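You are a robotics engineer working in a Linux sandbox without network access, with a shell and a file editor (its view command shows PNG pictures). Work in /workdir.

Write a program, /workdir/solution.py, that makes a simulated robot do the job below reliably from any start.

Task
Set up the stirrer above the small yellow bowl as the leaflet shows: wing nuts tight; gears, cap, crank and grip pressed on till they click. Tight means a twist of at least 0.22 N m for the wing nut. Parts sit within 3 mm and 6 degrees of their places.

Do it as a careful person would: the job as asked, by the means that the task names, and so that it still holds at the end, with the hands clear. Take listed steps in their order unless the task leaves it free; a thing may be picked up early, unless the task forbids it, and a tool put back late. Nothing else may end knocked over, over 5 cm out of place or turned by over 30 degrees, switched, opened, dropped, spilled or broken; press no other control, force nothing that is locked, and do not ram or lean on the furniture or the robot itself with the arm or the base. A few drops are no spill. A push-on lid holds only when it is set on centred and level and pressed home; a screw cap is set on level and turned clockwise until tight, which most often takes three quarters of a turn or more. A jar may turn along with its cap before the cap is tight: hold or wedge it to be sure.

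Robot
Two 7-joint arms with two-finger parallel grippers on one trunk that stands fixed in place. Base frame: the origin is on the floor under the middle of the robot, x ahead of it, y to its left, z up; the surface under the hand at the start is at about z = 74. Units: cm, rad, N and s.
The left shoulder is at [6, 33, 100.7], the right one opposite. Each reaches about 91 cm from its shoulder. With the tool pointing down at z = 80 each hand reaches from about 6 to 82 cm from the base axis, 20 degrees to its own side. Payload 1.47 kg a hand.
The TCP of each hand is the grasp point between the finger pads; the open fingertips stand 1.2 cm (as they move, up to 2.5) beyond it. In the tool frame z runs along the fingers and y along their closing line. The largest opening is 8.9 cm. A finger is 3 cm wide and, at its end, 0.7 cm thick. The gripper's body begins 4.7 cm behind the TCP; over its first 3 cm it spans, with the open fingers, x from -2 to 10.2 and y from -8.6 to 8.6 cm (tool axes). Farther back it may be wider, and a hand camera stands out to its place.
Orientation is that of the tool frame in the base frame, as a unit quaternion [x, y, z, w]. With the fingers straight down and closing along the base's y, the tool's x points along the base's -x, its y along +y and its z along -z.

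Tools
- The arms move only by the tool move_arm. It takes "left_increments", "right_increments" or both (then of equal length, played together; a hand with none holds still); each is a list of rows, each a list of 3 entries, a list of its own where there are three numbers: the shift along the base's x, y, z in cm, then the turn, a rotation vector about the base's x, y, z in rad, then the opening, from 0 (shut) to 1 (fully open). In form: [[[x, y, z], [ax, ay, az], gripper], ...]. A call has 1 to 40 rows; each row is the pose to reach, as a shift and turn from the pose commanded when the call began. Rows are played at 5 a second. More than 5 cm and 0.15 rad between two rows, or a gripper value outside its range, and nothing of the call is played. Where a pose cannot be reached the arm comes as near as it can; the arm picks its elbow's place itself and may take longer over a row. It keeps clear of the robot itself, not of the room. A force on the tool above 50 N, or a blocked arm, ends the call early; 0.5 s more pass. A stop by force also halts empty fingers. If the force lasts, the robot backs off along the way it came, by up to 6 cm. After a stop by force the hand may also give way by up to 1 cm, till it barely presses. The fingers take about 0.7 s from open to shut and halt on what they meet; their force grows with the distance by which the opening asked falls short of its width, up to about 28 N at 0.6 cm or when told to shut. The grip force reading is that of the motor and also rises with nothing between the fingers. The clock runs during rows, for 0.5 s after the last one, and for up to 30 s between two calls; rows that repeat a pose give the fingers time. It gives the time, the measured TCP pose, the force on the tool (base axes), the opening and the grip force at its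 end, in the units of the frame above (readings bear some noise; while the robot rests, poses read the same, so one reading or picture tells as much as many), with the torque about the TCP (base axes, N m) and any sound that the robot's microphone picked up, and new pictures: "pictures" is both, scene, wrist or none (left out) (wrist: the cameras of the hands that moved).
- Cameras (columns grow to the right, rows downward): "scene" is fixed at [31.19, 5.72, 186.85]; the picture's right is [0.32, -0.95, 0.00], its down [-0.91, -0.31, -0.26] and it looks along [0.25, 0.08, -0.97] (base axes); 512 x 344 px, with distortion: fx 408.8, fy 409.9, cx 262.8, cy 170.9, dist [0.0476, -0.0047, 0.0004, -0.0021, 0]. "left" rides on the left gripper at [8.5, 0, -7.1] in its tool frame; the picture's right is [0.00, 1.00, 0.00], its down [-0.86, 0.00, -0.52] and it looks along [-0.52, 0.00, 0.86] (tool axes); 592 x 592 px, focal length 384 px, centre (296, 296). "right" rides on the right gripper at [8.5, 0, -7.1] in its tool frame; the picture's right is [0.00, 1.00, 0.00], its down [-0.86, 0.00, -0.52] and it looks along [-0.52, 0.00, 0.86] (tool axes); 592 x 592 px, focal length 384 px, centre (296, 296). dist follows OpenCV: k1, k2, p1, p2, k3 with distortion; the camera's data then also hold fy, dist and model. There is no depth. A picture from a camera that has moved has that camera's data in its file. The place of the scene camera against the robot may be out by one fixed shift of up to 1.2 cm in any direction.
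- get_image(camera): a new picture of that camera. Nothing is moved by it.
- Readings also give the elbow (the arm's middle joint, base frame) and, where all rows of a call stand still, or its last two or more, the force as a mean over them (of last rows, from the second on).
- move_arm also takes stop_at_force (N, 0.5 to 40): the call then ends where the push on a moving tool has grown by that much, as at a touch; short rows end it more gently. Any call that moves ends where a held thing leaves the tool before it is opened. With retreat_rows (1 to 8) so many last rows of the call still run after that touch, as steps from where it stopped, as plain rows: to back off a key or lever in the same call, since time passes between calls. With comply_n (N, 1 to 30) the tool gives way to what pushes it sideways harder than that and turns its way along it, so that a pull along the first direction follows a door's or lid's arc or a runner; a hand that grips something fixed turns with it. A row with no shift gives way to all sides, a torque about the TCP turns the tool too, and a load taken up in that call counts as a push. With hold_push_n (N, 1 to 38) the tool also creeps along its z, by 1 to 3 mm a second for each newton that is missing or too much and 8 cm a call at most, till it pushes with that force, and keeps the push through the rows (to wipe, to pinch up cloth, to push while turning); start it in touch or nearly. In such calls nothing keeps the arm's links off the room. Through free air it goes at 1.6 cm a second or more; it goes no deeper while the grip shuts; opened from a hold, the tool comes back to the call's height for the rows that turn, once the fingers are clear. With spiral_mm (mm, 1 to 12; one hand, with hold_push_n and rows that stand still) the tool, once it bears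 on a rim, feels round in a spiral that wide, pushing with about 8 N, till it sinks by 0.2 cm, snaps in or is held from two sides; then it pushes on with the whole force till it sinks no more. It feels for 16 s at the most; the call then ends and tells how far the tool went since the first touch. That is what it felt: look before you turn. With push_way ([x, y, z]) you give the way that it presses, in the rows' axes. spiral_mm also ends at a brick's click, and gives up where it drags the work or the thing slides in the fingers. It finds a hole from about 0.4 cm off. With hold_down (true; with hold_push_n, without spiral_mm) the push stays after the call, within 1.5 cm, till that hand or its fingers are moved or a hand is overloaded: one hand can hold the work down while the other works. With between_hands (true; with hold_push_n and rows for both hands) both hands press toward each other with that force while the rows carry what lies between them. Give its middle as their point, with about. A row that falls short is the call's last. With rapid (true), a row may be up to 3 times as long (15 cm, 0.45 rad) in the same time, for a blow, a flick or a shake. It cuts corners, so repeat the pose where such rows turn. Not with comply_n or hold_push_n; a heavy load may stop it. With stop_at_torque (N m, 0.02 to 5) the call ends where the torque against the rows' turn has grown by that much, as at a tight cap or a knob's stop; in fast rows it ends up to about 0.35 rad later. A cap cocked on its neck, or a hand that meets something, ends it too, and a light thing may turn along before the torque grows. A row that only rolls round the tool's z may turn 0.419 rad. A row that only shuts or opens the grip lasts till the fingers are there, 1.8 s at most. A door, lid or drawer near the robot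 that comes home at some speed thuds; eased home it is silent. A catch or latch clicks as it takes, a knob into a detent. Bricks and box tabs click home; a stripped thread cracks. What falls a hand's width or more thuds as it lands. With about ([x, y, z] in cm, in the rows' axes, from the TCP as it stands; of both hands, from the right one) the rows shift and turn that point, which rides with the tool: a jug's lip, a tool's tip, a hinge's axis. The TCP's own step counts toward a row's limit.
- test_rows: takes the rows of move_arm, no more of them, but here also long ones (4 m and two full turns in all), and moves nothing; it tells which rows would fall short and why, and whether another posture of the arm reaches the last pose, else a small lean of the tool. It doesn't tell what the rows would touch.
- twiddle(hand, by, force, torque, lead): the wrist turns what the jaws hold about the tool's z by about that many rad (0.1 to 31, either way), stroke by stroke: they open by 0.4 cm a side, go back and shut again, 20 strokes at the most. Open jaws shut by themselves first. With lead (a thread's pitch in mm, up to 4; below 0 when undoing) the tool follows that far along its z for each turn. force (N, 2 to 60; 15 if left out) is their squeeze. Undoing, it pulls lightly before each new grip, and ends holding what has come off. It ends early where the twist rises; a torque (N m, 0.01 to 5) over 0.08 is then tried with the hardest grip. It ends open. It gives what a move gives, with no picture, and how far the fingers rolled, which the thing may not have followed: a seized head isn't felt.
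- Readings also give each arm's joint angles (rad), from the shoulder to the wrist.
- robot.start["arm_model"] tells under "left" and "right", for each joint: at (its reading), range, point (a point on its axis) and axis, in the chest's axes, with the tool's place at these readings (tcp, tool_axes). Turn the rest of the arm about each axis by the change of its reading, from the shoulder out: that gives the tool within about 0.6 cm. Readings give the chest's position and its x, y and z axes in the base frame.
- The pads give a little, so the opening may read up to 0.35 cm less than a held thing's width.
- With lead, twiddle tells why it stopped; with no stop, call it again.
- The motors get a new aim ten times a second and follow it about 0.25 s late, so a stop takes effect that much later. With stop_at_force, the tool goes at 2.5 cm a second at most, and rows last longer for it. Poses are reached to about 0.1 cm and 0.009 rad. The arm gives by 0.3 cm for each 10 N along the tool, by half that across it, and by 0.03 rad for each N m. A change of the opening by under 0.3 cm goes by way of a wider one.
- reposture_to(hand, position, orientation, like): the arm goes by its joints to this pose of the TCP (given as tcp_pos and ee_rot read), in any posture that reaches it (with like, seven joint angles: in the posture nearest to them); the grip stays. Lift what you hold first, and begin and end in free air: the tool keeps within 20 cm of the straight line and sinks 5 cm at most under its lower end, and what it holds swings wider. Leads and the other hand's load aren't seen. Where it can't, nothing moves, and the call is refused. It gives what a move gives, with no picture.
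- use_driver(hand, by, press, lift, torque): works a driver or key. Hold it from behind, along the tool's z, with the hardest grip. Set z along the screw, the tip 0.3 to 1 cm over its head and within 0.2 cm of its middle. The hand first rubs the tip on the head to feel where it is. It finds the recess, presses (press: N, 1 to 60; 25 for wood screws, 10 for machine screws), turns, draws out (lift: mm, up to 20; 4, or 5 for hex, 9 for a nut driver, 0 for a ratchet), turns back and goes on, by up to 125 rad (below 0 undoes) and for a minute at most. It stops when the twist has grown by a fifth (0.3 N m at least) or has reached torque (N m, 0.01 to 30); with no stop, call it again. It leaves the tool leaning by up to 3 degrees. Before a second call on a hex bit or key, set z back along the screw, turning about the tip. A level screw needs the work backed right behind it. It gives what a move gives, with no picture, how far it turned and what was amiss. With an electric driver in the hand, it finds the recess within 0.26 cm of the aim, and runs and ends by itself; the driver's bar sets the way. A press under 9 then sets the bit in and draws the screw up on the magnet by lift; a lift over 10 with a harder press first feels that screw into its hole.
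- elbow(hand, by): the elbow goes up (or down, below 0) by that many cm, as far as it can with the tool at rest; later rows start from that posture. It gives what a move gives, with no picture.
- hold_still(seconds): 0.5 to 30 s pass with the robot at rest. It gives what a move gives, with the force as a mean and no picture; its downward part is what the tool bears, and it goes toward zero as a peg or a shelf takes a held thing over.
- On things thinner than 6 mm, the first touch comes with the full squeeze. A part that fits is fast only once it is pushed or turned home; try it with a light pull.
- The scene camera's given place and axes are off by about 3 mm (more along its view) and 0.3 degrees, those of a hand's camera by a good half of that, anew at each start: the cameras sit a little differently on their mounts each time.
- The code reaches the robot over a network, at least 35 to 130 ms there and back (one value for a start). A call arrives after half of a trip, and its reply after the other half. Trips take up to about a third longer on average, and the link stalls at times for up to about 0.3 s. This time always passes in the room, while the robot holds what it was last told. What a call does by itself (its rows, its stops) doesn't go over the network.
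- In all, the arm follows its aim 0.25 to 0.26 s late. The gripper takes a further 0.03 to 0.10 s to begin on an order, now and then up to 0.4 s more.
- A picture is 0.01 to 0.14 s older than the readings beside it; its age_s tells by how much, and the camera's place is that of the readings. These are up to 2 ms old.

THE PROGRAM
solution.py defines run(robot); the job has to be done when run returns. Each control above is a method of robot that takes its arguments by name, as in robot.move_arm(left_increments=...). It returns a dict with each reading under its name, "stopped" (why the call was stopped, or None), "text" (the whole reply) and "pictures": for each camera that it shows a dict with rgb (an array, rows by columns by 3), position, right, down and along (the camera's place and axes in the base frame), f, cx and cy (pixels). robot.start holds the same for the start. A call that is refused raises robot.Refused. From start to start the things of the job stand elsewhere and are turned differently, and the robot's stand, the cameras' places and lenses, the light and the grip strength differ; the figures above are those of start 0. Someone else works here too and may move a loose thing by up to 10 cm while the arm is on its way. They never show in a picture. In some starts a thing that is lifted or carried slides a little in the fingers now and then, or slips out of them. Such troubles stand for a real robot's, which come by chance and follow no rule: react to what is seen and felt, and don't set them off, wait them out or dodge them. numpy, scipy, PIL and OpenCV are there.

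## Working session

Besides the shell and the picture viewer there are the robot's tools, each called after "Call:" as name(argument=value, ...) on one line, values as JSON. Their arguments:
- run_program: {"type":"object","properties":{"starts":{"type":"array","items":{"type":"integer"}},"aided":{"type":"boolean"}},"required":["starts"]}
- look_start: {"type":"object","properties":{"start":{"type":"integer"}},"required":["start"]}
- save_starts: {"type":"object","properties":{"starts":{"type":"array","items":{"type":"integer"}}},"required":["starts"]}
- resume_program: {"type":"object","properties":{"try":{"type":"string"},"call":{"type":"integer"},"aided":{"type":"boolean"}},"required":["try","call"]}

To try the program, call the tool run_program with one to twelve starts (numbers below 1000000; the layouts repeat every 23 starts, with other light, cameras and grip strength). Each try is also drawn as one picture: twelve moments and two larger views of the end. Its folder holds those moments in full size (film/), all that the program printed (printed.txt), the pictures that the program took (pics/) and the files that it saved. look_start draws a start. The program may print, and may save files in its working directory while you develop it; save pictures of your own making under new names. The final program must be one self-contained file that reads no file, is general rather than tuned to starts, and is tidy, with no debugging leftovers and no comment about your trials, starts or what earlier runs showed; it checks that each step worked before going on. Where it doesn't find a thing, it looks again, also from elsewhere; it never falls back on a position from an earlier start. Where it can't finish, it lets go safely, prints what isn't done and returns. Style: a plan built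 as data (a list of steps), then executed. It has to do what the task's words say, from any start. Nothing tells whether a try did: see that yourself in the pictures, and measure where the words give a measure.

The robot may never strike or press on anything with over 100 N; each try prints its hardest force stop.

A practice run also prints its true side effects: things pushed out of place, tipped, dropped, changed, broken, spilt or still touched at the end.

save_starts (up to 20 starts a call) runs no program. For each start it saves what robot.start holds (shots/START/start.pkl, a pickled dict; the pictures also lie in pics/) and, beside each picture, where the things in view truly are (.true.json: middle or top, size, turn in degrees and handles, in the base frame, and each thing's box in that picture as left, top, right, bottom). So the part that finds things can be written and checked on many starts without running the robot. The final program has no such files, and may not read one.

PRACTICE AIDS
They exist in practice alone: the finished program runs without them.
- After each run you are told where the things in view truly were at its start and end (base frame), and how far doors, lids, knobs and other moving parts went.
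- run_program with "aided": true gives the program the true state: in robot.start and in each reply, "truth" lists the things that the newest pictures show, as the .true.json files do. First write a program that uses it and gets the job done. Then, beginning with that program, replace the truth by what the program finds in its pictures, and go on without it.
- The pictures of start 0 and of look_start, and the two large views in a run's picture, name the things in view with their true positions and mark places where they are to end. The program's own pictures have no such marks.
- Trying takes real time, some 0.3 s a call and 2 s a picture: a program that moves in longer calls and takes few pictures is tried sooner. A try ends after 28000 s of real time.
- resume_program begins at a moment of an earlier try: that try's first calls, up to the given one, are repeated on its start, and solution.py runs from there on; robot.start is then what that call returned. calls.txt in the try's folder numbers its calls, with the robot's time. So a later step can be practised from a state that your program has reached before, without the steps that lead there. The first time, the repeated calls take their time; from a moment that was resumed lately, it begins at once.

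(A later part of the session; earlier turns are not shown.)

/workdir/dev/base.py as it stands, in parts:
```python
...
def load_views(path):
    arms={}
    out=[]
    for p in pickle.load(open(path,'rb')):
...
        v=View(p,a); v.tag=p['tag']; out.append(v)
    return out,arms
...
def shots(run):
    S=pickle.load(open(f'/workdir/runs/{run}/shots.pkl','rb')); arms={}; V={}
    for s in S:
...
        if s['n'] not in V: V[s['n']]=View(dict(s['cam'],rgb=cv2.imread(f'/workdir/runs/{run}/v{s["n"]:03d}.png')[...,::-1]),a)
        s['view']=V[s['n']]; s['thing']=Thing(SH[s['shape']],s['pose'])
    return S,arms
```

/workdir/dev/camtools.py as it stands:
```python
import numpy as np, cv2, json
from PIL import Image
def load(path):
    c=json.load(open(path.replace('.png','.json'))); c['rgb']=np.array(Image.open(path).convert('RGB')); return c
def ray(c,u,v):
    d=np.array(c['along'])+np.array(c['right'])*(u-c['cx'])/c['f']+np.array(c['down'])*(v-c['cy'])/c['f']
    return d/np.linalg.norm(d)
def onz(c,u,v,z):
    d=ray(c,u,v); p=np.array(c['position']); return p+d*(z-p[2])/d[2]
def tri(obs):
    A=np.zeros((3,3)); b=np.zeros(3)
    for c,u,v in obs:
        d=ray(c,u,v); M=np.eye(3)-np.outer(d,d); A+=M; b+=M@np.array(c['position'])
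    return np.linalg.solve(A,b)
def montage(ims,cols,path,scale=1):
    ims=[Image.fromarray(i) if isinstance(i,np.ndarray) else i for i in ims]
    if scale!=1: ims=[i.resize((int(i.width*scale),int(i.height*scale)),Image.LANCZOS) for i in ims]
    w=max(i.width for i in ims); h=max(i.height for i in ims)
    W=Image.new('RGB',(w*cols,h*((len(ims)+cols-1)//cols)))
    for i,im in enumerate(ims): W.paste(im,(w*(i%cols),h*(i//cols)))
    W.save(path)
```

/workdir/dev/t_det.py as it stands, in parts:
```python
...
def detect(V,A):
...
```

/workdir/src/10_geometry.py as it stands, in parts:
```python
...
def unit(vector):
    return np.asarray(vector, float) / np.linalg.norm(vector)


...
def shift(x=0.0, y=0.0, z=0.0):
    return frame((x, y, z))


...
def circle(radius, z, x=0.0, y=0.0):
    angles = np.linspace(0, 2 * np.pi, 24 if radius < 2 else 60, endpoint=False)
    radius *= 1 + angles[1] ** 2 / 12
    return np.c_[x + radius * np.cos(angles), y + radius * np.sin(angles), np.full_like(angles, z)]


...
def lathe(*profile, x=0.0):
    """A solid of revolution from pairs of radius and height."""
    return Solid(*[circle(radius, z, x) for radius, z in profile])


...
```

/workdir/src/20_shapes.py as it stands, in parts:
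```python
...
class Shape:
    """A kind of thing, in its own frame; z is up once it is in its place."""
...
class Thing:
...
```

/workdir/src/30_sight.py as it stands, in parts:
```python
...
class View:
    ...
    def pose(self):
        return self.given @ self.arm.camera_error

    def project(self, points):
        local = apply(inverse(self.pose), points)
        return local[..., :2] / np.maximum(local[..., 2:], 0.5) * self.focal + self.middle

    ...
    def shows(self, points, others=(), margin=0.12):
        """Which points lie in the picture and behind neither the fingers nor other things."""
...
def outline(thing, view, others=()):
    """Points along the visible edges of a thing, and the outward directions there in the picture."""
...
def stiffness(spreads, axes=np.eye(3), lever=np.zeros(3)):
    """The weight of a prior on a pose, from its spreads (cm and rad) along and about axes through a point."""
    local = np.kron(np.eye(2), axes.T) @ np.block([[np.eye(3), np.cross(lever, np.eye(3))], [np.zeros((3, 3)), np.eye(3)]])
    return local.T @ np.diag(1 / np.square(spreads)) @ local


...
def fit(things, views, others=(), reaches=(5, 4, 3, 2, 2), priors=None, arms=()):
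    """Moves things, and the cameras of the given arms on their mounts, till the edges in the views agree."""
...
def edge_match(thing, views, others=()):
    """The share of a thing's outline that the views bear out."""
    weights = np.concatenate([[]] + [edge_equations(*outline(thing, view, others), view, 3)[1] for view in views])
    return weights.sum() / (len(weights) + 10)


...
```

```bash
cd /workdir; for f in base x_trace x_1 show t_det t_plan truth v4; do echo "#### $f"; cat dev/$f.py; done; ls runs shots; ls start0/pics
```

```text
#### base
import sys,pickle,glob,types
sys.path.insert(0,'/workdir/dev')
for f in sorted(glob.glob('/workdir/src/*.py')): exec(compile(open(f).read(),f,'exec'))
from camtools import montage
np.set_printoptions(precision=3,suppress=True,linewidth=160)
def fake_arm(name='left'): return types.SimpleNamespace(name=name,width=8.88,camera_error=np.eye(4),tint=(0.2,-0.33),camera_offset=np.zeros(3))
def draw(view,things,scale=3,crop=None,others=()):
    im=cv2.resize(view.rgb.astype(np.uint8),None,fx=scale,fy=scale,interpolation=cv2.INTER_CUBIC)
    allp=[]
    for t in things:
        p,n=outline(t,view,others); uv=(view.project(p)+.5)*scale-.5; allp.append(uv)
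        for u,v in uv: cv2.circle(im,(int(round(u)),int(round(v))),0 if scale<3 else 1,(0,255,0),-1)
    if crop:
        a=np.vstack(allp); c=((a.min(0)+a.max(0))/2).astype(int) if len(a) else np.array([296*scale]*2)
        im=cv2.copyMakeBorder(im,crop,crop,crop,crop,0)[c[1]+crop//2:c[1]+crop+crop//2,c[0]+crop//2:c[0]+crop+crop//2]
    return im[::-1,::-1]
def numfit(make,p0,sig,views,arm,cal=True,reaches=(6,6,4,4,3,3,2,2,2,1.5,1.5)):
    """make(p)->things; numeric fit of params and camera."""
    p=np.array(p0,float); sig=np.array(sig,float); n=len(p)
    for reach in reaches:
        T=make(p); Ts=[make(p+1e-2*np.eye(n)[i]) for i in range(n)]
        H=np.diag(np.r_[1/sig**2,[1/.17**2]*3,[1/.003**2]*3]) ; g=np.zeros(n+6)
        ce=difference(arm.camera_error,np.eye(4)); g[:n]=-(p-p0)/sig**2; g[n:]=-np.diag(H)[n:]*ce
        if not cal: H[n:,n:]+=np.eye(6)*1e14
        tot=[]
        for v in views:
            for k,t in enumerate(T):
                O=T+getattr(v,'others',[]); P,N=outline(t,v,O)
                if len(P)<6: continue
                off,w,_,Jc=edge_equations(P,N,v,reach)
                V=apply(t.pose,np.vstack([s.src for s in t.shape.solids]+t.shape.rims)); uv=v.project(V)
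                own=np.concatenate([[i]*len(s) for i,s in enumerate([s.src for s in t.shape.solids]+t.shape.rims)])
                d,idx=cKDTree(V).query(P,k=2); wt=d[:,::-1]/(d.sum(1,keepdims=True)+1e-9)
                J=np.zeros((len(P),n))
                for i in range(n):
                    t2=Ts[i][k]; dv=(v.project(apply(t2.pose,np.vstack([s.src for s in t2.shape.solids]+t2.shape.rims)))-uv)/1e-2
                    J[:,i]=((dv[idx]*wt[...,None]).sum(1)*N).sum(1)
                J=np.c_[J,Jc]; H+=J.T@(J*w[:,None]); g+=J.T@(w*off); tot.append(np.c_[off,w])
        d=np.linalg.solve(H,g); p+=d[:n]; arm.camera_error=moved(arm.camera_error,d[n:])
    tot=np.vstack(tot); print('rms',np.sqrt((tot[:,0]**2*tot[:,1]).sum()/tot[:,1].sum()),'w',tot[:,1].mean(),'cam',difference(arm.camera_error,np.eye(4))*[1,1,1,57.3,57.3,57.3])
    return p,np.sqrt(np.diag(np.linalg.inv(H)))[:n]
_oi=Solid.__init__
def _ni(self,*g):
    _oi(self,*g); self.src=np.vstack(g)
Solid.__init__=_ni
import os,json,re
@functools.lru_cache(None)
def offsets(path):
    d=os.path.dirname(path)
    if os.path.exists(d+'/offsets.pkl'): return pickle.load(open(d+'/offsets.pkl','rb'))
    st=pickle.load(open('/workdir/shots/%s/start.pkl'%d.split('start')[1],'rb'))
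    return {n:Arm(types.SimpleNamespace(start=st),n).camera_offset for n in('left','right')}
def load_views(path):
    arms={}
    out=[]
    for p in pickle.load(open(path,'rb')):
        a=arms.setdefault(p['hand'],fake_arm(p['hand'])); a.camera_offset=p['offset'] if 'offset' in p else offsets(path)[p['hand']]; a.width=p.get('width',8.88)
        v=View(p,a); v.tag=p['tag']; out.append(v)
    return out,arms
def ortho(view,z,x0,x1,y0,y1,s=8,grid=None):
    Xg,Yg=np.meshgrid(np.arange(x1,x0,-1/s),np.arange(y1,y0,-1/s),indexing='ij')
    im=view.sample(view.rgb,view.project(np.stack([Xg,Yg,np.full_like(Xg,z)],-1))).clip(0,255).astype(np.uint8)
    if grid:
        for x in range(int(np.ceil(x0/grid))*grid,int(x1)+1,grid):
            r=int((x1-x)*s); cv2.line(im,(0,r),(8,r),(0,255,0)); cv2.putText(im,str(x),(10,r+4),0,.4,(0,255,0))
        for y in range(int(np.ceil(y0/grid))*grid,int(y1)+1,grid):
            c=int((y1-y)*s); cv2.line(im,(c,0),(c,8),(0,255,0)); cv2.putText(im,str(y),(c-8,20),0,.4,(0,255,0))
    return im
def survey(i): return load_views(sorted(glob.glob(f'/workdir/runs/0??_start{i}/views.pkl'))[0])
SH={s.name:s for s in (BASE,RACK,STRIP,LEAFLET,BOWL,BRIDGE)+LOOSE}
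def shots(run):
    S=pickle.load(open(f'/workdir/runs/{run}/shots.pkl','rb')); arms={}; V={}
    for s in S:
        a=arms.setdefault(s['hand'],fake_arm(s['hand'])); a.width=s['width']; a.camera_error=s['err']; a.tint=s['tint']; a.camera_offset=offsets(f'/workdir/runs/{run}/x')[s['hand']]
        if s['n'] not in V: V[s['n']]=View(dict(s['cam'],rgb=cv2.imread(f'/workdir/runs/{run}/v{s["n"]:03d}.png')[...,::-1]),a)
        s['view']=V[s['n']]; s['thing']=Thing(SH[s['shape']],s['pose'])
    return S,arms
#### x_trace
import pickle,time,re,traceback
LOG=open('log.txt','w',buffering=1); SHOTS=[]; STATE={'clock':0,'truth':None,'step':''}
def f(v,n=2): return '['+' '.join(f'{x:.{n}f}' for x in np.ravel(v))+']'
def dd(a,b):
    d=difference(a,b); return f(d[:3])+f(np.degrees(d[3:]),1)
def log(*a): print(f"{STATE['clock']:5.0f}",*a,file=LOG)
_note=Arm.note
def note(self,reply):
    _note(self,reply); STATE['clock']=reply['clock']
    if not STATE.get('keys'): STATE['keys']=set(reply)
    extra=[l for l in reply['text'].split('\n') if not re.match(r'(clock|left_|right_|chest)',l) and l.strip()]
    if extra or reply['stopped']: log('      ~',self.name[0],reply['stopped'],'|',' / '.join(extra)[:260])
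Arm.note=note
_vi=View.__init__
def vi(self,picture,arm):
    _vi(self,picture,arm); self.raw=picture
View.__init__=vi
def trace(self,tag,thing,views=None,before=None,route=None,direct=None):
    arm=self.active; s=f'{tag} {thing.shape.name}'
    if route: s+=f' {route.arm.name} direct={direct} cost {route.cost:.2f} steep {steepness(route.pick.pose):.2f} open {route.pick.opening:.1f} at {f(thing.pose[:3,3],1)}'
    if before is not None: s+=' d'+dd(thing.pose,before)
    if views:
        v=views[-1]; s+=f' edge {edge_match(thing,[v],self.things):.2f}'+(f' col {colour_match(thing,v):.2f}' if thing.shape.colour else '')
        if not hasattr(v,'number'):
            v.number=STATE['n']=STATE.get('n',0)+1; cv2.imwrite(f'v{v.number:03d}.png',v.rgb.astype(np.uint8)[...,::-1])
        s+=f' #{v.number}'
        SHOTS.append(dict(tag=tag,step=STATE['step'],n=v.number,shape=thing.shape.name,pose=thing.pose,before=before,cam={k:x for k,x in v.raw.items() if k!='rgb'},hand=v.arm.name,err=v.arm.camera_error,width=v.width,tool=arm.pose,tint=v.arm.tint,things=[(t.shape.name,t.pose) for t in self.things]))
        pickle.dump(SHOTS,open('shots.pkl','wb'))
    elif not route: s+=f' w {arm.width:.2f} F{f(arm.force,1)} T{f(arm.torque)} j7 {arm.joints[6]:.2f}'
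    log('  ',s)
Worker.trace=trace
#### x_1
def run(robot):
    w=Worker(robot); w.survey(); w.mounted['base']=w.base
    pickle.dump([dict(v.raw,hand=v.arm.name,tag='s',width=v.width) for v in w.views],open('views.pkl','wb'))
    log('survey',len(w.things),[dd(a.camera_error,np.eye(4)) for a in w.arms])
    for step in make_plan():
        STATE['step']=step.name; log(step.name)
        try: w.perform(step)
        except Exception as e:
            log('!!',traceback.format_exc()[-500:]); print(step.name,repr(e))
            if not isinstance(e,Trouble) or step.shape in(PILLAR,CLAMP,SPACER,BRIDGE) or any(a.held for a in w.arms): break
#### show
"""show.py run scale crop n n n ... : pictures with the fitted outlines"""
exec(open('/workdir/dev/base.py').read())
S,_=shots(sys.argv[1]); sc=float(sys.argv[2]); crop=int(sys.argv[3]); ims=[]
for n in map(int,sys.argv[4:]):
    ss=[s for s in S if s['n']==n]; v=ss[0]['view']; v.arm.camera_error=ss[0]['err']
    im=cv2.resize(v.rgb.astype(np.uint8),None,fx=sc,fy=sc,interpolation=cv2.INTER_CUBIC)
    for s,c in zip(ss,[(0,255,0),(255,0,255),(0,255,255),(255,0,0)]*3):
        for u,w in (v.project(outline(s['thing'],v,[x['thing'] for x in ss if x['shape']!=s['shape']])[0])+.5)*sc-.5: im[int(round(w)),int(round(u))]=c
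    if crop:
        c=(v.project(ss[0]['thing'].heart)*sc).astype(int).clip(crop//2,int(592*sc)-crop//2); im=im[c[1]-crop//2:c[1]+crop//2,c[0]-crop//2:c[0]+crop//2].copy()
    cv2.putText(im,f'{n} {ss[0]["tag"]} {ss[0]["shape"]}',(4,14),0,.5,(255,255,0)); ims.append(im)
montage(ims,max(1,min(len(ims),1600//ims[0].shape[1])),'/workdir/pics/a.png',1)
#### t_det
exec(open('/workdir/dev/base.py').read())
from truth import things as truth
import time
NM={'stirrer base':BASE,'small folding bowl':BOWL,'stirrer bridge':BRIDGE,'long pillar':PILLAR,'short spacer':SPACER,'rim clamp':CLAMP,'wing nut':NUT,'beater gear':GEAR,'spindle cap':CAP,'red beater':RED,'white beater':WHITE,'stirrer crank':CRANK,'crank grip':GRIP}
def centre(t): P=t.shape.points; return apply(t.pose,(P.min(0)+P.max(0))/2)
def detect(V,A):
    fit([],V,(),(16,12,8,5,3,2),arms=list(A.values()))
    base=find_large(BASE,V[:1],(55,20),(25,25)); b=base.pose[:2,3]
    fit([base],V); T=[base]
    T.append(find_large(LEAFLET,V,b+(18,0),(14,14),T,np.arange(-.2,.21,.02)))
    T.append(find_large(BOWL,V,b+(-8,30),(25,30),T))
    T.append(find_large(BRIDGE,V,b,(35,25),T))
    T.append(find_large(RACK,V,b+(5,30),(16,16),T))
    T.append(find_large(STRIP,V,b+(0,-32),(16,16),T))
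    lf=inverse(T[1].pose)
    def allowed(p):
        q=apply(lf,p); return abs(p[0]-b[0])<36 and -68<p[1]-b[1]<60 and not(q[0]>0 and abs(q[1])<21)
    T+=find_small([s for s in LOOSE for _ in range(s.count)],V,T,allowed)
    fit(T,V,T,(4,3,2,2),arms=list(A.values()))
    return T
if __name__=='__main__':
  for i in map(int,sys.argv[1:]):
    V,A=survey(i); V=[v for v in V if v.tag=='s']; t0=time.time()
    T=detect(V,A); b=T[0].pose[:2,3]
    s=f'{i} {time.time()-t0:.0f}s n={len(T)} '+' '.join(f'{t.shape.name[:4]}({t.pose[0,3]-b[0]:.0f},{t.pose[1,3]-b[1]:.0f},{np.degrees(yaw_of(t.pose)):.0f})' for t in T if t.shape in(LEAFLET,RACK,STRIP))
    s+=' m '+' '.join(f'{t.shape.name[:2]}{100*match(t,showing(t,V,T) if t.shape.colour else V,T):.0f}'+('L' if t.pose[2,2]<.8 and t.shape not in(RED,WHITE) else '') for t in T)
    E=[]
    for g in truth(i):
        c=[centre(t)-g['centre'] for t in T if t.shape is NM[g['name']]]
        e=min(c,key=np.linalg.norm) if c else np.ones(3)*99
        if np.linalg.norm(e)>.25: s+=f' !{g["name"]}{e.round(2)}'
        else: E.append(e)
    print(s,'err',np.mean(E,0).round(2),np.std(E,0).round(2),flush=True)
    pickle.dump([(t.shape.name,t.pose) for t in T],open(f'/workdir/pics/det{i}.pkl','wb'))
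#### t_plan
exec(open('/workdir/dev/base.py').read())
import time
SH={s.name:s for s in (BASE,RACK,STRIP,LEAFLET,BOWL,BRIDGE)+LOOSE}
def g(self,goal,*a,**k):
    q,ok=self.chain.solve(goal,near=self.joints); self.joints=q[0]; self.pose=goal; self.stopped=None
    if not ok[0]: print('   !glide unreachable',goal[:3,3].round())
def sw(self,goal,joints): self.pose,self.joints,self.stopped=goal,joints,None
Arm.glide=g; Arm.swing=sw
def setup(i):
    robot=types.SimpleNamespace(start=pickle.load(open(f'/workdir/shots/{i}/start.pkl','rb')))
    w=Worker(robot); w.things=[Thing(SH[n],p) for n,p in pickle.load(open(f'/workdir/pics/det{i}.pkl','rb'))]
    w.base,w.leaflet=w.things[:2]
    if w.base.pose[1,0]<0: w.base.pose=w.base.pose@turn(Z*np.pi)
    w.views=[v for v in survey(i)[0] if v.tag=='s']; w.mounted['base']=w.base; w.active=w.right
    return w
if __name__=='__main__':
  for i in map(int,sys.argv[1:]):
    w=setup(i); s=f'{i}:'; T0=time.time()
    for step in make_plan():
        s+=' '+step.shape.name[:4]
        try:
            for _ in range(3):
                t0=time.time(); r,part,direct=w.plan_route(step); a=r.arm
                w.travel(a,r.pick.hover,r.pick.joints); a.width=r.hold.width
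                a.held,a.grasp=part,r.grasp; a.glide(raised(r.pick.pose,7))
                reach=reach_place(a,r.place,a.width,a.grasp,w.obstacles())
                w.travel(a,reach.hover,reach.joints); a.held=None; a.width=reach.opening
                part.pose=r.place.pose
                s+=f'[{a.name[0]}{"" if direct else "*"} {steepness(r.pick.pose):.1f}/{steepness(reach.pose):.1f} c{r.cost:.1f} {time.time()-t0:.0f}s]'
                if direct: break
        except Trouble as e:
            s+=f'!!{e}'; w.left.held=w.right.held=None
            part=(w.loose(step.shape) or [Thing(step.shape,np.eye(4))])[0]; part.pose=w.place_for(step).pose
        part.carrier=w.mounted[step.carrier]; w.mounted[step.name]=part
    print(s,f'{time.time()-T0:.0f}s',flush=True)
#### truth
import json,sys,pickle
def things(i):
    out=[]
    for c in ['scene','right','left']:
        d=json.load(open(f'/workdir/shots/{i}/pics/000_{c}.true.json'))
        for t in d['things']:
            if not any(o['name']==t['name'] and o['centre']==t['centre'] for o in out): out.append(t)
    return out
#### v4
"""v4.py layout:shape ... : survey crops with fitted outline"""
exec(open('/workdir/dev/base.py').read())
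ims=[]
for a in sys.argv[1:]:
    i,n=a.split(':'); V,A=survey(int(i)); fit([],V,(),(16,12,8,5,3,2),arms=list(A.values()))
    T=[Thing(SH[m],p) for m,p in pickle.load(open(f'/workdir/pics/det{i}.pkl','rb'))]
    t=[t for t in T if t.shape.name.startswith(n)][-1]
    W=showing(t,[v for v in V if v.tag=='s'],T); print(a,len(W),'z',t.pose[2,3].round(2),'axis',t.pose[:3,2])
    for v in W[:2]:
        im=cv2.resize(v.rgb.astype(np.uint8),None,fx=1.6,fy=1.6,interpolation=cv2.INTER_CUBIC)
        for u,w in (v.project(outline(t,v,T)[0])+.5)*1.6-.5: im[int(round(w)),int(round(u))]=(0,255,0)
        c=(v.project(apply(t.pose,t.shape.points.mean(0)))*1.6).astype(int).clip(165,947-165); im=im[c[1]-165:c[1]+165,c[0]-165:c[0]+165].copy()
        cv2.putText(im,a,(4,14),0,.5,(255,255,0)); ims.append(im)
montage(ims,5,'/workdir/pics/a.png',1)
runs:
003_start0
004_start8
005_start8
006_start8
007_start8
008_start0
008_start1
008_start2
008_start6
009_start10
009_start11
009_start12
009_start13
009_start14
009_start17
009_start21
009_start3
009_start4
009_start5
009_start7
009_start9
010_start2
010_start3
010_start4
010_start7

shots:
0
1
10
11
12
13
14
15
16
17
18
19
2
20
21
22
23
24
25
3
4
5
6
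7
8
9
000_left.json
000_left.png
000_right.json
000_right.png
000_scene.json
000_scene.png
```

View /workdir/start0/pics/000_scene.png

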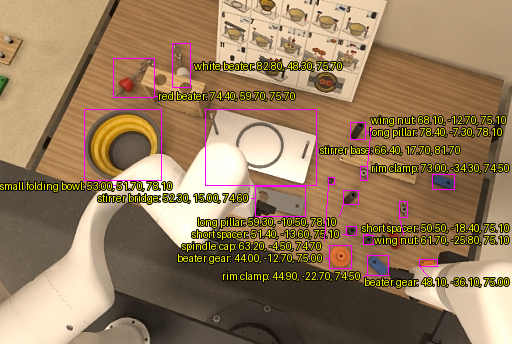

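```bash
cd /workdir; ls runs/010_start2 | head -20; grep -v "joints allow" runs/010_start2/log.txt | cut -c1-230 | head -120
```

```text
calls.txt
film.png
log.txt
printed.txt
shots.pkl
solution.py
v001.png
v002.png
v003.png
v004.png
v005.png
v006.png
v007.png
v008.png
v009.png
v010.png
v011.png
v012.png
v013.png
v014.png
   34 survey 21 ['[0.28 -0.03 -0.14][-0.0 -0.2 0.2]', '[-0.01 -0.01 -0.04][-0.0 0.0 0.0]']
   34 bowl
   34    route bowl left direct=True cost 0.27 steep 0.30 open 3.3 at [37.4 61.2 74.0]
   70    hover bowl d[-0.11 0.04 -0.00][-0.0 -0.2 0.5] edge 0.43 #1
   75    closed bowl w 1.05 F[0.1 0.1 0.1] T[0.11 0.01 0.01] j7 0.24
   76    held bowl d[0.72 0.14 0.17][1.9 -3.9 0.0] edge 0.30 #2
   84    held bowl d[0.20 -0.27 0.30][-0.4 -0.8 -0.0] edge 0.37 #3
   84    carrier base d[-0.05 0.02 0.04][0.1 -0.1 -0.1] edge 0.56 #3
   86    held bowl d[0.01 -0.12 -0.03][-0.5 -0.0 -0.0] edge 0.31 #4
   86    carrier base d[0.01 -0.02 0.05][-0.0 -0.1 -0.1] edge 0.56 #4
   87    above bowl d[-0.01 -0.03 -0.05][-0.0 0.4 0.1] w 1.05 F[-0.3 -0.2 -2.0] T[-0.10 0.12 -0.02] j7 0.04
   89    sunk bowl d[0.10 0.06 1.14][0.1 -0.5 0.2] w 1.05 F[-0.6 0.6 -1.0] T[-0.09 0.08 0.01] j7 0.07
   93    mounted bowl d[-0.25 0.28 0.05][-0.2 0.3 -1.7] edge 0.43 #5
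   93 left pillar
   93    route pillar left direct=True cost 0.13 steep 0.00 open 4.2 at [37.2 -13.6 74.0]
   97    hover pillar d[0.06 0.06 0.00][-0.0 -0.1 3.9] edge 0.88 col 0.88 #6
  102    closed pillar w 2.19 F[-0.0 0.0 0.0] T[-0.02 0.00 0.00] j7 -0.08
  104    held pillar d[-0.02 -0.09 0.05][0.3 -0.3 0.0] edge 0.87 col 0.92 #7
  110    held pillar d[-0.06 0.05 -0.02][0.5 0.1 0.0] edge 0.83 col 0.88 #8
  110    carrier base d[0.02 -0.21 0.00][0.0 0.3 0.1] edge 0.75 #8
  111    held pillar d[0.07 -0.08 -0.03][-0.3 -0.2 -0.0] edge 0.77 col 0.89 #9
  111    carrier base d[0.00 -0.03 0.00][0.0 0.1 -0.0] edge 0.73 #9
  113    above pillar d[0.00 0.01 0.00][0.3 0.1 -0.2] w 2.10 F[0.5 0.0 -0.4] T[-0.02 -0.01 0.03] j7 1.52
  114    sunk pillar d[0.07 0.01 13.94][0.3 -0.0 -0.2] w 2.10 F[-0.6 0.5 0.6] T[0.01 -0.01 0.01] j7 1.52
  126    spiral pillar d[0.13 0.14 5.96][-0.9 -0.8 0.4] w 2.02 F[0.1 -0.1 2.3] T[-0.01 0.03 -0.01] j7 1.50
  130    sunk pillar d[0.13 0.14 0.98][-1.0 -0.8 0.4] w 2.02 F[-0.2 -0.6 -0.7] T[0.00 0.05 0.00] j7 1.49
  134    mounted pillar d[0.02 0.23 -0.01][-0.1 -0.0 -0.1] edge 0.68 col 0.77 #10
  134 right pillar
  134    route pillar right direct=True cost 0.13 steep 0.00 open 4.2 at [63.7 -8.5 74.0]
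  141    hover pillar d[-0.06 0.02 0.00][-0.0 -0.0 5.8] edge 0.82 col 0.86 #11
  147    closed pillar w 2.13 F[-0.0 -0.1 0.2] T[-0.01 0.00 -0.04] j7 -0.02
  149    held pillar d[0.07 0.01 0.06][-0.7 0.0 -0.0] edge 0.87 col 0.93 #12
  153    held pillar d[-0.01 -0.02 0.05][0.1 0.0 -0.0] edge 0.88 col 0.91 #13
  153    carrier base d[-0.12 0.16 0.00][-0.2 -0.1 0.1] edge 0.73 #13
  155    held pillar d[0.01 0.05 -0.04][-0.1 -0.0 -0.0] edge 0.88 col 0.92 #14
  155    carrier base d[-0.01 -0.00 -0.00][-0.1 -0.1 0.1] edge 0.75 #14
  157    above pillar d[-0.03 0.02 -0.05][-0.0 0.1 -0.3] w 2.13 F[0.9 -1.6 0.0] T[-0.01 0.01 0.00] j7 -0.42
  164    sunk pillar d[-0.04 0.06 1.01][-0.0 0.1 0.2] w 2.13 F[1.4 1.6 0.1] T[0.03 -0.02 -0.03] j7 -0.42
  169    mounted pillar d[-0.04 -0.03 0.02][0.1 -0.1 1.9] edge 0.75 col 0.90 #15
  169 left rim clamp
  169    route rim clamp left direct=True cost 0.24 steep 0.00 open 4.6 at [42.5 -20.0 74.0]
  178    hover rim clamp d[0.22 0.00 -0.00][0.0 -0.0 -0.3] edge 0.85 col 0.91 #16
  183    closed rim clamp w 2.59 F[-0.1 -0.1 0.1] T[0.01 0.06 0.00] j7 1.83
  185    held rim clamp d[0.08 -0.08 0.02][0.7 -0.3 -0.6] edge 0.73 col 0.94 #17
  187    held rim clamp d[0.02 -0.06 -0.09][1.0 -0.1 0.3] edge 0.79 col 0.95 #18
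  187    carrier base d[0.19 -0.21 0.01][0.1 -0.2 0.1] edge 0.54 #18
  188    held rim clamp d[-0.05 0.01 -0.01][-0.1 -0.0 0.1] edge 0.74 col 0.97 #19
  188    carrier base d[-0.05 -0.01 0.01][0.1 0.5 -0.3] edge 0.56 #19
  190    above rim clamp d[0.06 -0.03 -0.07][-0.4 0.0 0.0] w 2.59 F[0.2 1.2 -0.2] T[-0.02 -0.04 0.00] j7 1.49
  192    sunk rim clamp d[0.06 -0.03 5.75][-0.4 0.0 0.0] w 2.59 F[-1.2 -0.1 0.0] T[0.00 -0.01 0.02] j7 1.49
  195    mounted rim clamp d[-0.09 -0.11 0.00][0.0 -0.0 1.8] edge 0.06 col 0.00 #20
  195 right rim clamp
  195    route rim clamp right direct=True cost 0.28 steep 0.00 open 4.6 at [50.2 -22.6 74.0]
  203    hover rim clamp d[0.03 0.00 -0.00][-0.0 -0.0 0.3] edge 0.59 col 0.90 #21
  208    closed rim clamp w 2.60 F[0.0 0.1 0.0] T[-0.01 0.03 0.00] j7 1.48
  210    held rim clamp d[0.03 -0.00 0.03][-0.3 -0.0 -0.0] edge 0.56 col 0.95 #22
  215    held rim clamp d[0.02 -0.09 -0.15][4.5 -0.6 0.4] edge 0.36 col 0.91 #23
  215    carrier base d[-0.14 0.02 0.00][-0.2 -0.0 0.1] edge 0.72 #23
  217    held rim clamp d[-0.03 0.01 -0.14][1.9 -0.2 -0.2] edge 0.42 col 0.90 #24
  217    carrier base d[0.00 -0.00 0.01][-0.0 -0.1 0.0] edge 0.68 #24
  218    above rim clamp d[0.04 0.05 -0.01][-0.0 -0.1 -0.3] w 2.60 F[0.0 -0.3 0.5] T[0.01 -0.02 0.01] j7 2.53
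  220    sunk rim clamp d[-0.02 0.03 5.63][-0.0 -0.1 -0.3] w 2.60 F[0.5 0.2 0.5] T[-0.01 0.03 0.02] j7 2.53
  224    mounted rim clamp d[0.02 0.08 0.03][0.1 0.0 1.3] edge 0.13 col 0.00 #25
  224 left spacer
  224    route spacer left direct=True cost 0.10 steep 0.00 open 4.2 at [63.8 4.9 74.0]
  232    hover spacer d[-0.02 0.03 0.00][-0.0 -0.0 4.2] edge 0.84 col 0.81 #26
  237    closed spacer w 2.06 F[-0.0 0.2 -0.1] T[0.00 -0.03 0.00] j7 -0.18
  239    held spacer d[-0.04 -0.09 0.15][0.1 -0.6 0.0] edge 0.78 col 0.93 #27
  241    held spacer d[-0.00 -0.06 0.27][-0.2 -0.7 -0.0] edge 0.75 col 0.90 #28
  241    carrier base d[0.06 0.17 -0.02][-0.0 0.3 0.0] edge 0.61 #28
  243    held spacer d[0.01 0.01 0.00][-0.4 -0.0 0.0] edge 0.69 col 0.91 #29
  243    carrier base d[-0.05 0.01 -0.00][0.0 -0.0 0.1] edge 0.74 #29
  244    above spacer d[0.09 -0.09 0.03][0.0 -0.0 0.2] w 2.06 F[0.4 0.1 0.2] T[0.00 -0.03 -0.01] j7 -0.06
  248    sunk spacer d[0.00 0.01 0.15][0.0 -0.0 0.2] w 2.06 F[1.1 -0.4 -0.2] T[-0.01 -0.05 0.00] j7 -0.06
  252    mounted spacer d[0.12 0.06 -0.00][-0.0 0.0 0.6] edge 0.35 col 0.64 #30
  252 right spacer
  252    route spacer left direct=True cost 0.05 steep 0.00 open 4.2 at [45.0 -10.0 74.0]
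  257    hover spacer d[0.05 0.02 0.00][-0.0 -0.0 4.9] edge 0.84 col 0.83 #31
  262    closed spacer w 2.09 F[-0.2 -0.1 0.0] T[-0.01 0.00 -0.01] j7 0.08
  264    held spacer d[-0.04 -0.08 0.07][0.1 -0.2 0.0] edge 0.86 col 0.86 #32
  268    held spacer d[-0.02 -0.01 0.00][0.0 0.0 0.0] edge 0.80 col 0.95 #33
  268    carrier base d[0.21 0.05 -0.01][0.3 0.0 -1.0] edge 0.63 #33
  270    held spacer d[0.01 0.00 -0.02][-0.0 0.0 0.0] edge 0.86 col 0.93 #34
  270    carrier base d[0.01 0.01 -0.01][0.2 0.0 -0.0] edge 0.53 #34
  272    above spacer d[-0.01 0.03 -0.00][0.1 0.1 -0.2] w 2.09 F[-0.4 -0.7 -0.2] T[-0.01 0.01 0.01] j7 -0.06
  274    sunk spacer d[0.02 -0.12 3.63][0.1 0.1 -0.2] w 2.09 F[0.1 1.5 -0.2] T[0.02 0.06 0.03] j7 -0.06
  277    mounted spacer d[0.22 -0.13 -0.09][0.0 -0.1 -1.1] edge 0.52 col 0.69 #35
  277 bridge
  277    route bridge left direct=True cost 2.12 steep 0.60 open 6.0 at [31.9 21.0 74.0]
  284    hover bridge d[-0.08 -0.08 0.01][0.1 0.0 0.0] edge 0.89 #36
  290    closed bridge w 5.21 F[0.0 -0.1 0.3] T[-0.24 0.07 -0.05] j7 -2.52
  292    held bridge d[-0.11 0.00 0.05][-0.1 -0.2 -0.2] edge 0.84 #37
  296    held bridge d[0.02 0.00 -0.01][0.1 -0.2 0.1] edge 0.77 #38
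  296    carrier base d[-0.13 0.02 0.01][-0.1 -0.0 0.9] edge 0.62 #38
  298    held bridge d[-0.06 -0.04 -0.02][0.0 -0.2 -0.0] edge 0.72 #39
  298    carrier base d[-0.01 -0.00 0.01][-0.1 -0.0 -0.1] edge 0.53 #39
  299    above bridge d[-0.02 0.04 -0.01][-0.1 0.2 0.3] w 5.21 F[-0.9 0.7 -1.7] T[0.03 0.00 -0.02] j7 -2.00
  301    sunk bridge d[0.11 0.09 2.68][-0.1 0.2 0.3] w 5.21 F[-0.7 0.8 -1.0] T[0.03 -0.02 0.09] j7 -2.01
  306    spiral bridge d[-0.15 -0.05 1.26][0.4 -0.6 0.2] w 5.21 F[-0.4 0.4 4.3] T[-0.01 0.02 0.04] j7 -2.03
  307    sunk bridge d[-0.12 -0.04 1.26][0.4 -0.7 0.0] w 5.21 F[0.1 0.8 0.1] T[-0.01 0.02 0.01] j7 -2.04
  311    mounted bridge d[-0.01 -0.05 0.52][-3.1 0.2 -0.3] edge 0.36 #40
  311 left wing nut
  311    route wing nut left direct=True cost 0.14 steep 0.00 open 3.8 at [31.3 -20.1 74.0]
  315    hover wing nut d[0.06 0.19 0.00][-0.0 -0.0 0.7] edge 0.67 col 0.66 #41
  320    closed wing nut w 1.82 F[-0.0 -0.0 0.2] T[0.02 -0.01 0.02] j7 -1.14
  322    held wing nut d[-0.11 0.08 0.04][-0.9 0.8 -0.2] edge 0.70 col 0.53 #42
  327    held wing nut d[0.04 -0.02 0.00][0.2 -0.1 -5.2] edge 0.67 col 0.60 #43
  327    carrier base d[-0.09 -0.09 -0.01][-0.3 0.4 0.2] edge 0.55 #43
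  328    held wing nut d[-0.00 0.04 0.05][0.1 0.1 -0.6] edge 0.61 col 0.63 #44
  328    carrier base d[0.01 -0.01 -0.00][0.0 0.0 0.1] edge 0.61 #44
  330    above wing nut d[0.00 -0.02 0.06][0.5 0.1 -0.0] w 1.82 F[0.1 -0.4 -0.9] T[0.01 0.00 0.00] j7 0.05
  332    sunk wing nut d[-0.02 0.08 1.39][-0.3 0.3 -0.0] w 1.82 F[-0.9 0.4 0.1] T[-0.01 0.00 -0.03] j7 0.04
  337    spiral wing nut d[-0.12 0.04 0.84][-0.7 0.1 0.1] w 1.76 F[-1.6 -0.6 7.0] T[0.00 -0.03 -0.02] j7 0.03
  343    stroke wing nut d[-0.13 0.29 0.81][-0.1 0.8 -116.1] w 1.76 F[-1.3 3.0 3.0] T[0.11 0.06 0.03] j7 -1.93
  353    stroke wing nut d[0.15 0.03 0.72][-0.8 -0.5 64.4] w 1.78 F[3.3 -2.5 2.9] T[-0.08 -0.03 0.06] j7 -1.93
  355 !! ^^^^^^^^^^^^^^^^^^^^^^^^^^^^^^^^^^^^^^^^^^
  File "solution.py", line 706, in play
    self.note(self.robot.move_arm(**{self.name + "_increments": rows}, **options))
              ~~~~~~~~~~~~~~~~~~~^^^^^^^^^^^^^^^^^^^^^^^^^^^^^^^^^^^^^^^^^^^^^^^^
```

```bash
cd /workdir; export OMP_NUM_THREADS=1 OPENBLAS_NUM_THREADS=1; python - <<'E'
import json
d=json.load(open('shots/2/pics/000_scene.true.json'))
print({k:v for k,v in d.items() if k!='things'})
for t in d['things'][:3]: print(t)
E
cat runs/010_start2/printed.txt | head -40; head -12 runs/010_start2/calls.txt; tail -3 runs/010_start2/calls.txt; grep -h "~" runs/010_start*/log.txt | cut -c12-300 | sed 's/[0-9.-]\+/#/g' | sort | uniq -c | sort -rn | head -30
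```

```text
{'time_s': 0.0}
{'name': 'stirrer base', 'centre': [47.8, 17.7, 81.7], 'size': [30.0, 15.0, 15.4], 'yaw': -97.0, 'tilt': 0, 'foot_top_z': [74.0, 89.4], 'box': [218, 106, 303, 191]}
{'name': 'small folding bowl', 'centre': [37.2, 61.1, 78.1], 'size': [20.2, 20.2, 8.2], 'yaw': 47.0, 'tilt': 0, 'foot_top_z': [74.0, 82.2], 'box': [175, 211, 252, 275]}
{'name': 'stirrer bridge', 'centre': [31.9, 20.8, 74.6], 'size': [29.0, 5.2, 1.2], 'yaw': 94.0, 'tilt': 0, 'foot_top_z': [74.0, 75.2], 'box': [274, 151, 322, 211]}
left wing nut Refused('row 1 steps farther than a row can; nothing moved')
1 1.4 s move_arm
2 2.6 s move_arm
3 6.4 s reposture_to
4 7.8 s reposture_to
5 7.9 s get_image
6 10.8 s reposture_to
7 10.9 s get_image
8 13.6 s reposture_to
9 13.7 s get_image
10 16.4 s reposture_to
11 16.5 s get_image
12 20.3 s reposture_to
202 348.1 s move_arm
203 353.2 s move_arm
204 355.0 s move_arm
    312  ~ l None | left joints allow a turn about the tool's z of: [#, #]
     91  ~ r None | right joints allow a turn about the tool's z of: [#, #]
     19  ~ l stopped in row # (left hand): the force on the tool changed by as much as was asked; the commanded pose now lies on the row's line, as far along as the tool got | left joints allow a turn about the tool's z of: [#, #] / stopped in row # (left hand): the force on the tool cha
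      5  ~ r stopped in row # (right hand): the force on the tool changed by as much as was asked; the commanded pose now lies on the row's line, as far along as the tool got | right joints allow a turn about the tool's z of: [#, #] / stopped in row # (right hand): the force on the tool 
      4  ~ l None | left joints allow a turn about the tool's z of: [#, #] / the left tool went since the first touch: [#, #, #]
      3 ~~~~~~~^^^^^^
      3  ~ l stopped in row # (left hand): the force on the tool changed by as much as was asked; the commanded pose now lies on the row's line, as far along as the tool got | left joints allow a turn about the tool's z of: [#, #] / stopped in row # (left hand): the force on the tool chan
      3  ~ l stopped in row # (left hand): the force on the tool changed by as much as was asked; the commanded pose now lies on the row's line, as far along as the tool got | left joints allow a turn about the tool's z of: [#, #] / stopped in row # (left hand): the force on the tool c
      2 ~~~~~~~~~~~~^^
      2  ~ r stopped in row # (right hand): the force on the tool changed by as much as was asked; the commanded pose now lies on the row's line, as far along as the tool got | right joints allow a turn about the tool's z of: [#, #] / stopped in row # (right hand): the force on the too
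      2  ~ l stopped in row # (left hand): it sank and bears again, or is held from two sides; the commanded pose is now the measured one | left joints allow a turn about the tool's z of: [#, #] / the left tool went since the first touch: [#, #, #] / stopped in row # (left ha
      2    ~~~~~~~~~~~~~~~~~~~^^^^^^^^^^^^^^^^^^^^^^^^^^^^^^^^^^^^^^^^^^^^^^^^
      2                ~~~~~~~~~~~~~~~^^^^^^
      1 ~~~~~~~~~~^^^^^^^^^^^^^^^^^
      1  ~ r stopped in row # (right hand): it sank and bears again, or is held from two sides; the commanded pose is now the measured one | right joints allow a turn about the tool's z of: [#, #] / the right tool went since the first touch: [#, #, #] / stopped in row # (righ
      1  ~ r None | right joints allow a turn about the tool's z of: [#, #] / heard: thud
      1  ~ l stopped in row # (left hand): the force on the tool changed by as much as was asked; the commanded pose now lies on the row's line, as far along as the tool got | left joints allow a turn about the tool's z of: [#, #] / stopped in row # (left hand): the force on the tool ch
      1  ~ l stopped in row # (left hand): it sank and bears again, or is held from two sides; the commanded pose is now the measured one | left joints allow a turn about the tool's z of: [#, #] / the left tool went since the first touch: [#, #, #] / stopped in row # (left hand
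      1  ~ l stopped in row # (left hand): it sank and bears again, or is held from two sides; the commanded pose is now the measured one | left joints allow a turn about the tool's z of: [#, #] / the left tool went since the first touch: [#, #, #] / stopped in row # (left han
```

```bash
cd /workdir; export OMP_NUM_THREADS=1 OPENBLAS_NUM_THREADS=1; python dev/show.py 010_start2 1.5 520 8 13 18 23 28 43
```

```text
(no output)
```

View /workdir/pics/a.png

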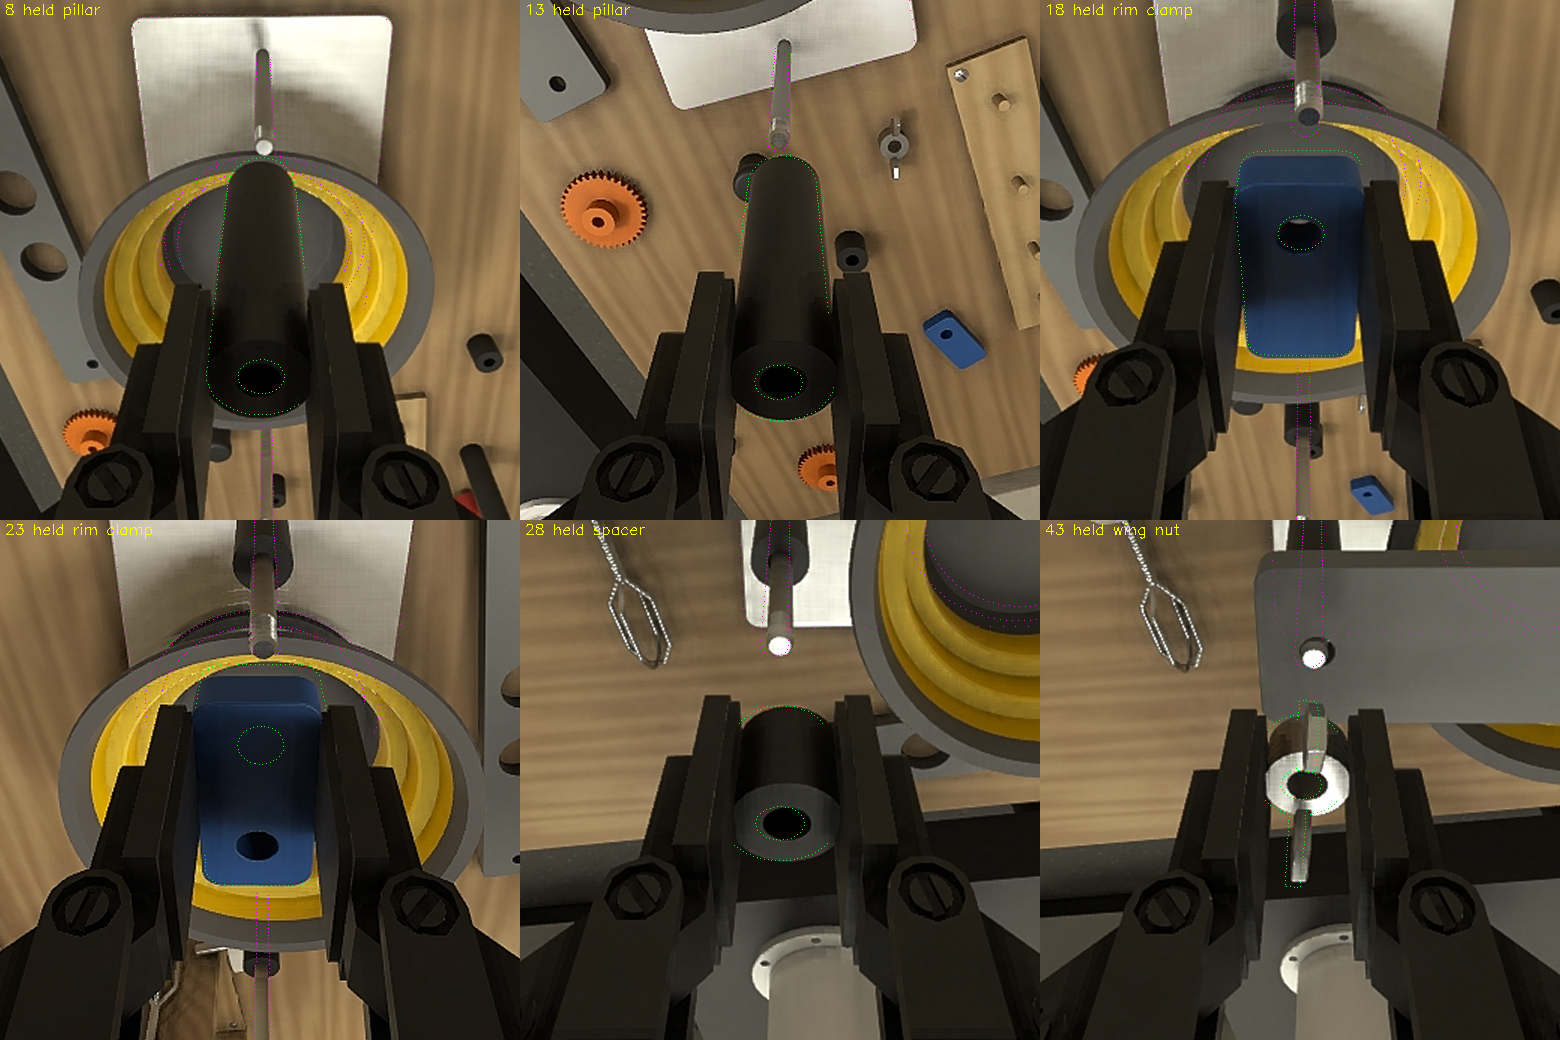

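```bash
cd /workdir; export OMP_NUM_THREADS=1 OPENBLAS_NUM_THREADS=1; cat > dev/t_pin.py <<'E'
exec(open('/workdir/dev/t_det.py').read().split("if __name__")[0])
for i in map(int,sys.argv[1:]):
    V,A=load_views(f'/workdir/runs/010_start{i}/views.pkl'); T=detect(V,A); base=T[0]
    pickle.dump(([(t.shape.name,t.pose) for t in T],{k:a.camera_error for k,a in A.items()}),open(f'/workdir/pics/d10_{i}.pkl','wb'))
E
python dev/t_pin.py 2 3 & python dev/t_pin.py 4 7; wait
cat > dev/t_pin2.py <<'E'
exec(open('/workdir/dev/base.py').read())
PIN=Shape('pin',[lathe((0.39,-1.4),(0.39,-0.1),(0.29,0))],[circle(0.29,0)])
ims=[]
for i in (2,3,4,7):
    T,E=pickle.load(open(f'/workdir/pics/d10_{i}.pkl','rb')); base=T[0][1]
    S,arms=shots(f'010_start{i}')
    for k,a in arms.items(): a.camera_error=E[k]
    for s in S:
        if s['tag']!='carrier' or s['step']=='bowl' or s['shape']!='base': continue
        v=s['view']; held=[x['thing'] for x in S if x['n']==s['n'] and x['tag']=='held']
        tips=[base@shift(x,0,15.35) for x in(12.8,-12.8)]; tip=min(tips,key=lambda p:np.linalg.norm(p[:3,3]-s['tool'][:3,3]))
        t=Thing(PIN,tip)
        if not v.shows(tip[None,:3,3],held)[0]: continue
        fit([t],[v],held,(8,6,4,3,2,2),[stiffness((.3,.3,.002,.001,.001,.001))])
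        d=(t.pose-tip)[:3,3]; eye=v.pose[:3,3]-tip[:3,3]; f=unit(eye*(1,1,0))
        print(i,s['n'],s['step'],s['hand'][0],'d',d[:2],'toward cam %.2f side %.2f'%(d@f,d@np.cross(Z,f)),'elev %.0f'%np.degrees(np.arcsin(unit(eye)[2])),'m %.2f'%edge_match(t,[v],held))
        im=cv2.resize(v.rgb.astype(np.uint8),None,fx=4,fy=4,interpolation=cv2.INTER_CUBIC)
        for u,w in (v.project(outline(t,v,held)[0])+.5)*4-.5: cv2.circle(im,(int(round(u)),int(round(w))),1,(0,255,0),-1)
        c=(v.project(t.pose[:3,3])*4).astype(int); ims.append(im[c[1]-130:c[1]+70,c[0]-80:c[0]+80].copy())
montage(ims[:40],10,'/workdir/pics/a.png',1)
E
python dev/t_pin2.py
```

```text
2 8 left pillar l d [-0.048 -0.03 ] toward cam -0.04 side 0.04 elev 68 m 0.43
2 13 right pillar r d [-0.033 -0.039] toward cam -0.05 side 0.01 elev 68 m 0.42
2 18 left rim clamp l d [-0.016 -0.046] toward cam -0.05 side 0.01 elev 59 m 0.60
2 23 right rim clamp r d [-0.031  0.05 ] toward cam -0.05 side -0.04 elev 59 m 0.55
2 28 left spacer l d [-0.069 -0.   ] toward cam -0.07 side -0.01 elev 58 m 0.55
2 33 right spacer l d [-0.096  0.063] toward cam -0.11 side -0.01 elev 58 m 0.62
2 43 left wing nut l d [-0.059  0.004] toward cam -0.06 side -0.00 elev 57 m 0.39
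3 8 left pillar l d [ 0.02  -0.009] toward cam -0.01 side -0.02 elev 68 m 0.40
3 13 right pillar r d [-0.063  0.032] toward cam 0.04 side 0.06 elev 68 m 0.44
3 18 left rim clamp l d [-0.027 -0.038] toward cam -0.04 side 0.03 elev 60 m 0.67
3 23 right rim clamp r d [-0.047  0.048] toward cam -0.05 side -0.04 elev 58 m 0.55
3 28 left spacer l d [-0.036 -0.005] toward cam -0.04 side -0.00 elev 59 m 0.55
3 33 right spacer l d [-0.    0.01] toward cam -0.01 side 0.01 elev 58 m 0.63
4 8 left pillar l d [-0.006  0.029] toward cam -0.03 side 0.00 elev 62 m 0.29
4 13 right pillar r d [-0.025 -0.027] toward cam -0.03 side 0.02 elev 67 m 0.41
4 18 left rim clamp l d [-0.008  0.02 ] toward cam 0.02 side 0.01 elev 58 m 0.65
4 23 right rim clamp r d [-0.044  0.053] toward cam -0.05 side -0.04 elev 60 m 0.57
4 28 left spacer l d [-0.049  0.059] toward cam -0.06 side 0.05 elev 58 m 0.56
4 33 right spacer l d [-0.078  0.068] toward cam -0.10 side -0.00 elev 51 m 0.56
7 8 left pillar l d [ 0.007 -0.006] toward cam 0.01 side 0.01 elev 67 m 0.43
7 13 right pillar l d [-0.031  0.049] toward cam -0.06 side -0.01 elev 63 m 0.38
7 28 left spacer l d [-0.033 -0.043] toward cam -0.05 side -0.03 elev 58 m 0.61
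7 33 right spacer r d [-0.094 -0.037] toward cam -0.10 side 0.02 elev 58 m 0.56
7 43 right wing nut l d [-0.039 -0.024] toward cam -0.03 side -0.04 elev 57 m 0.57
```

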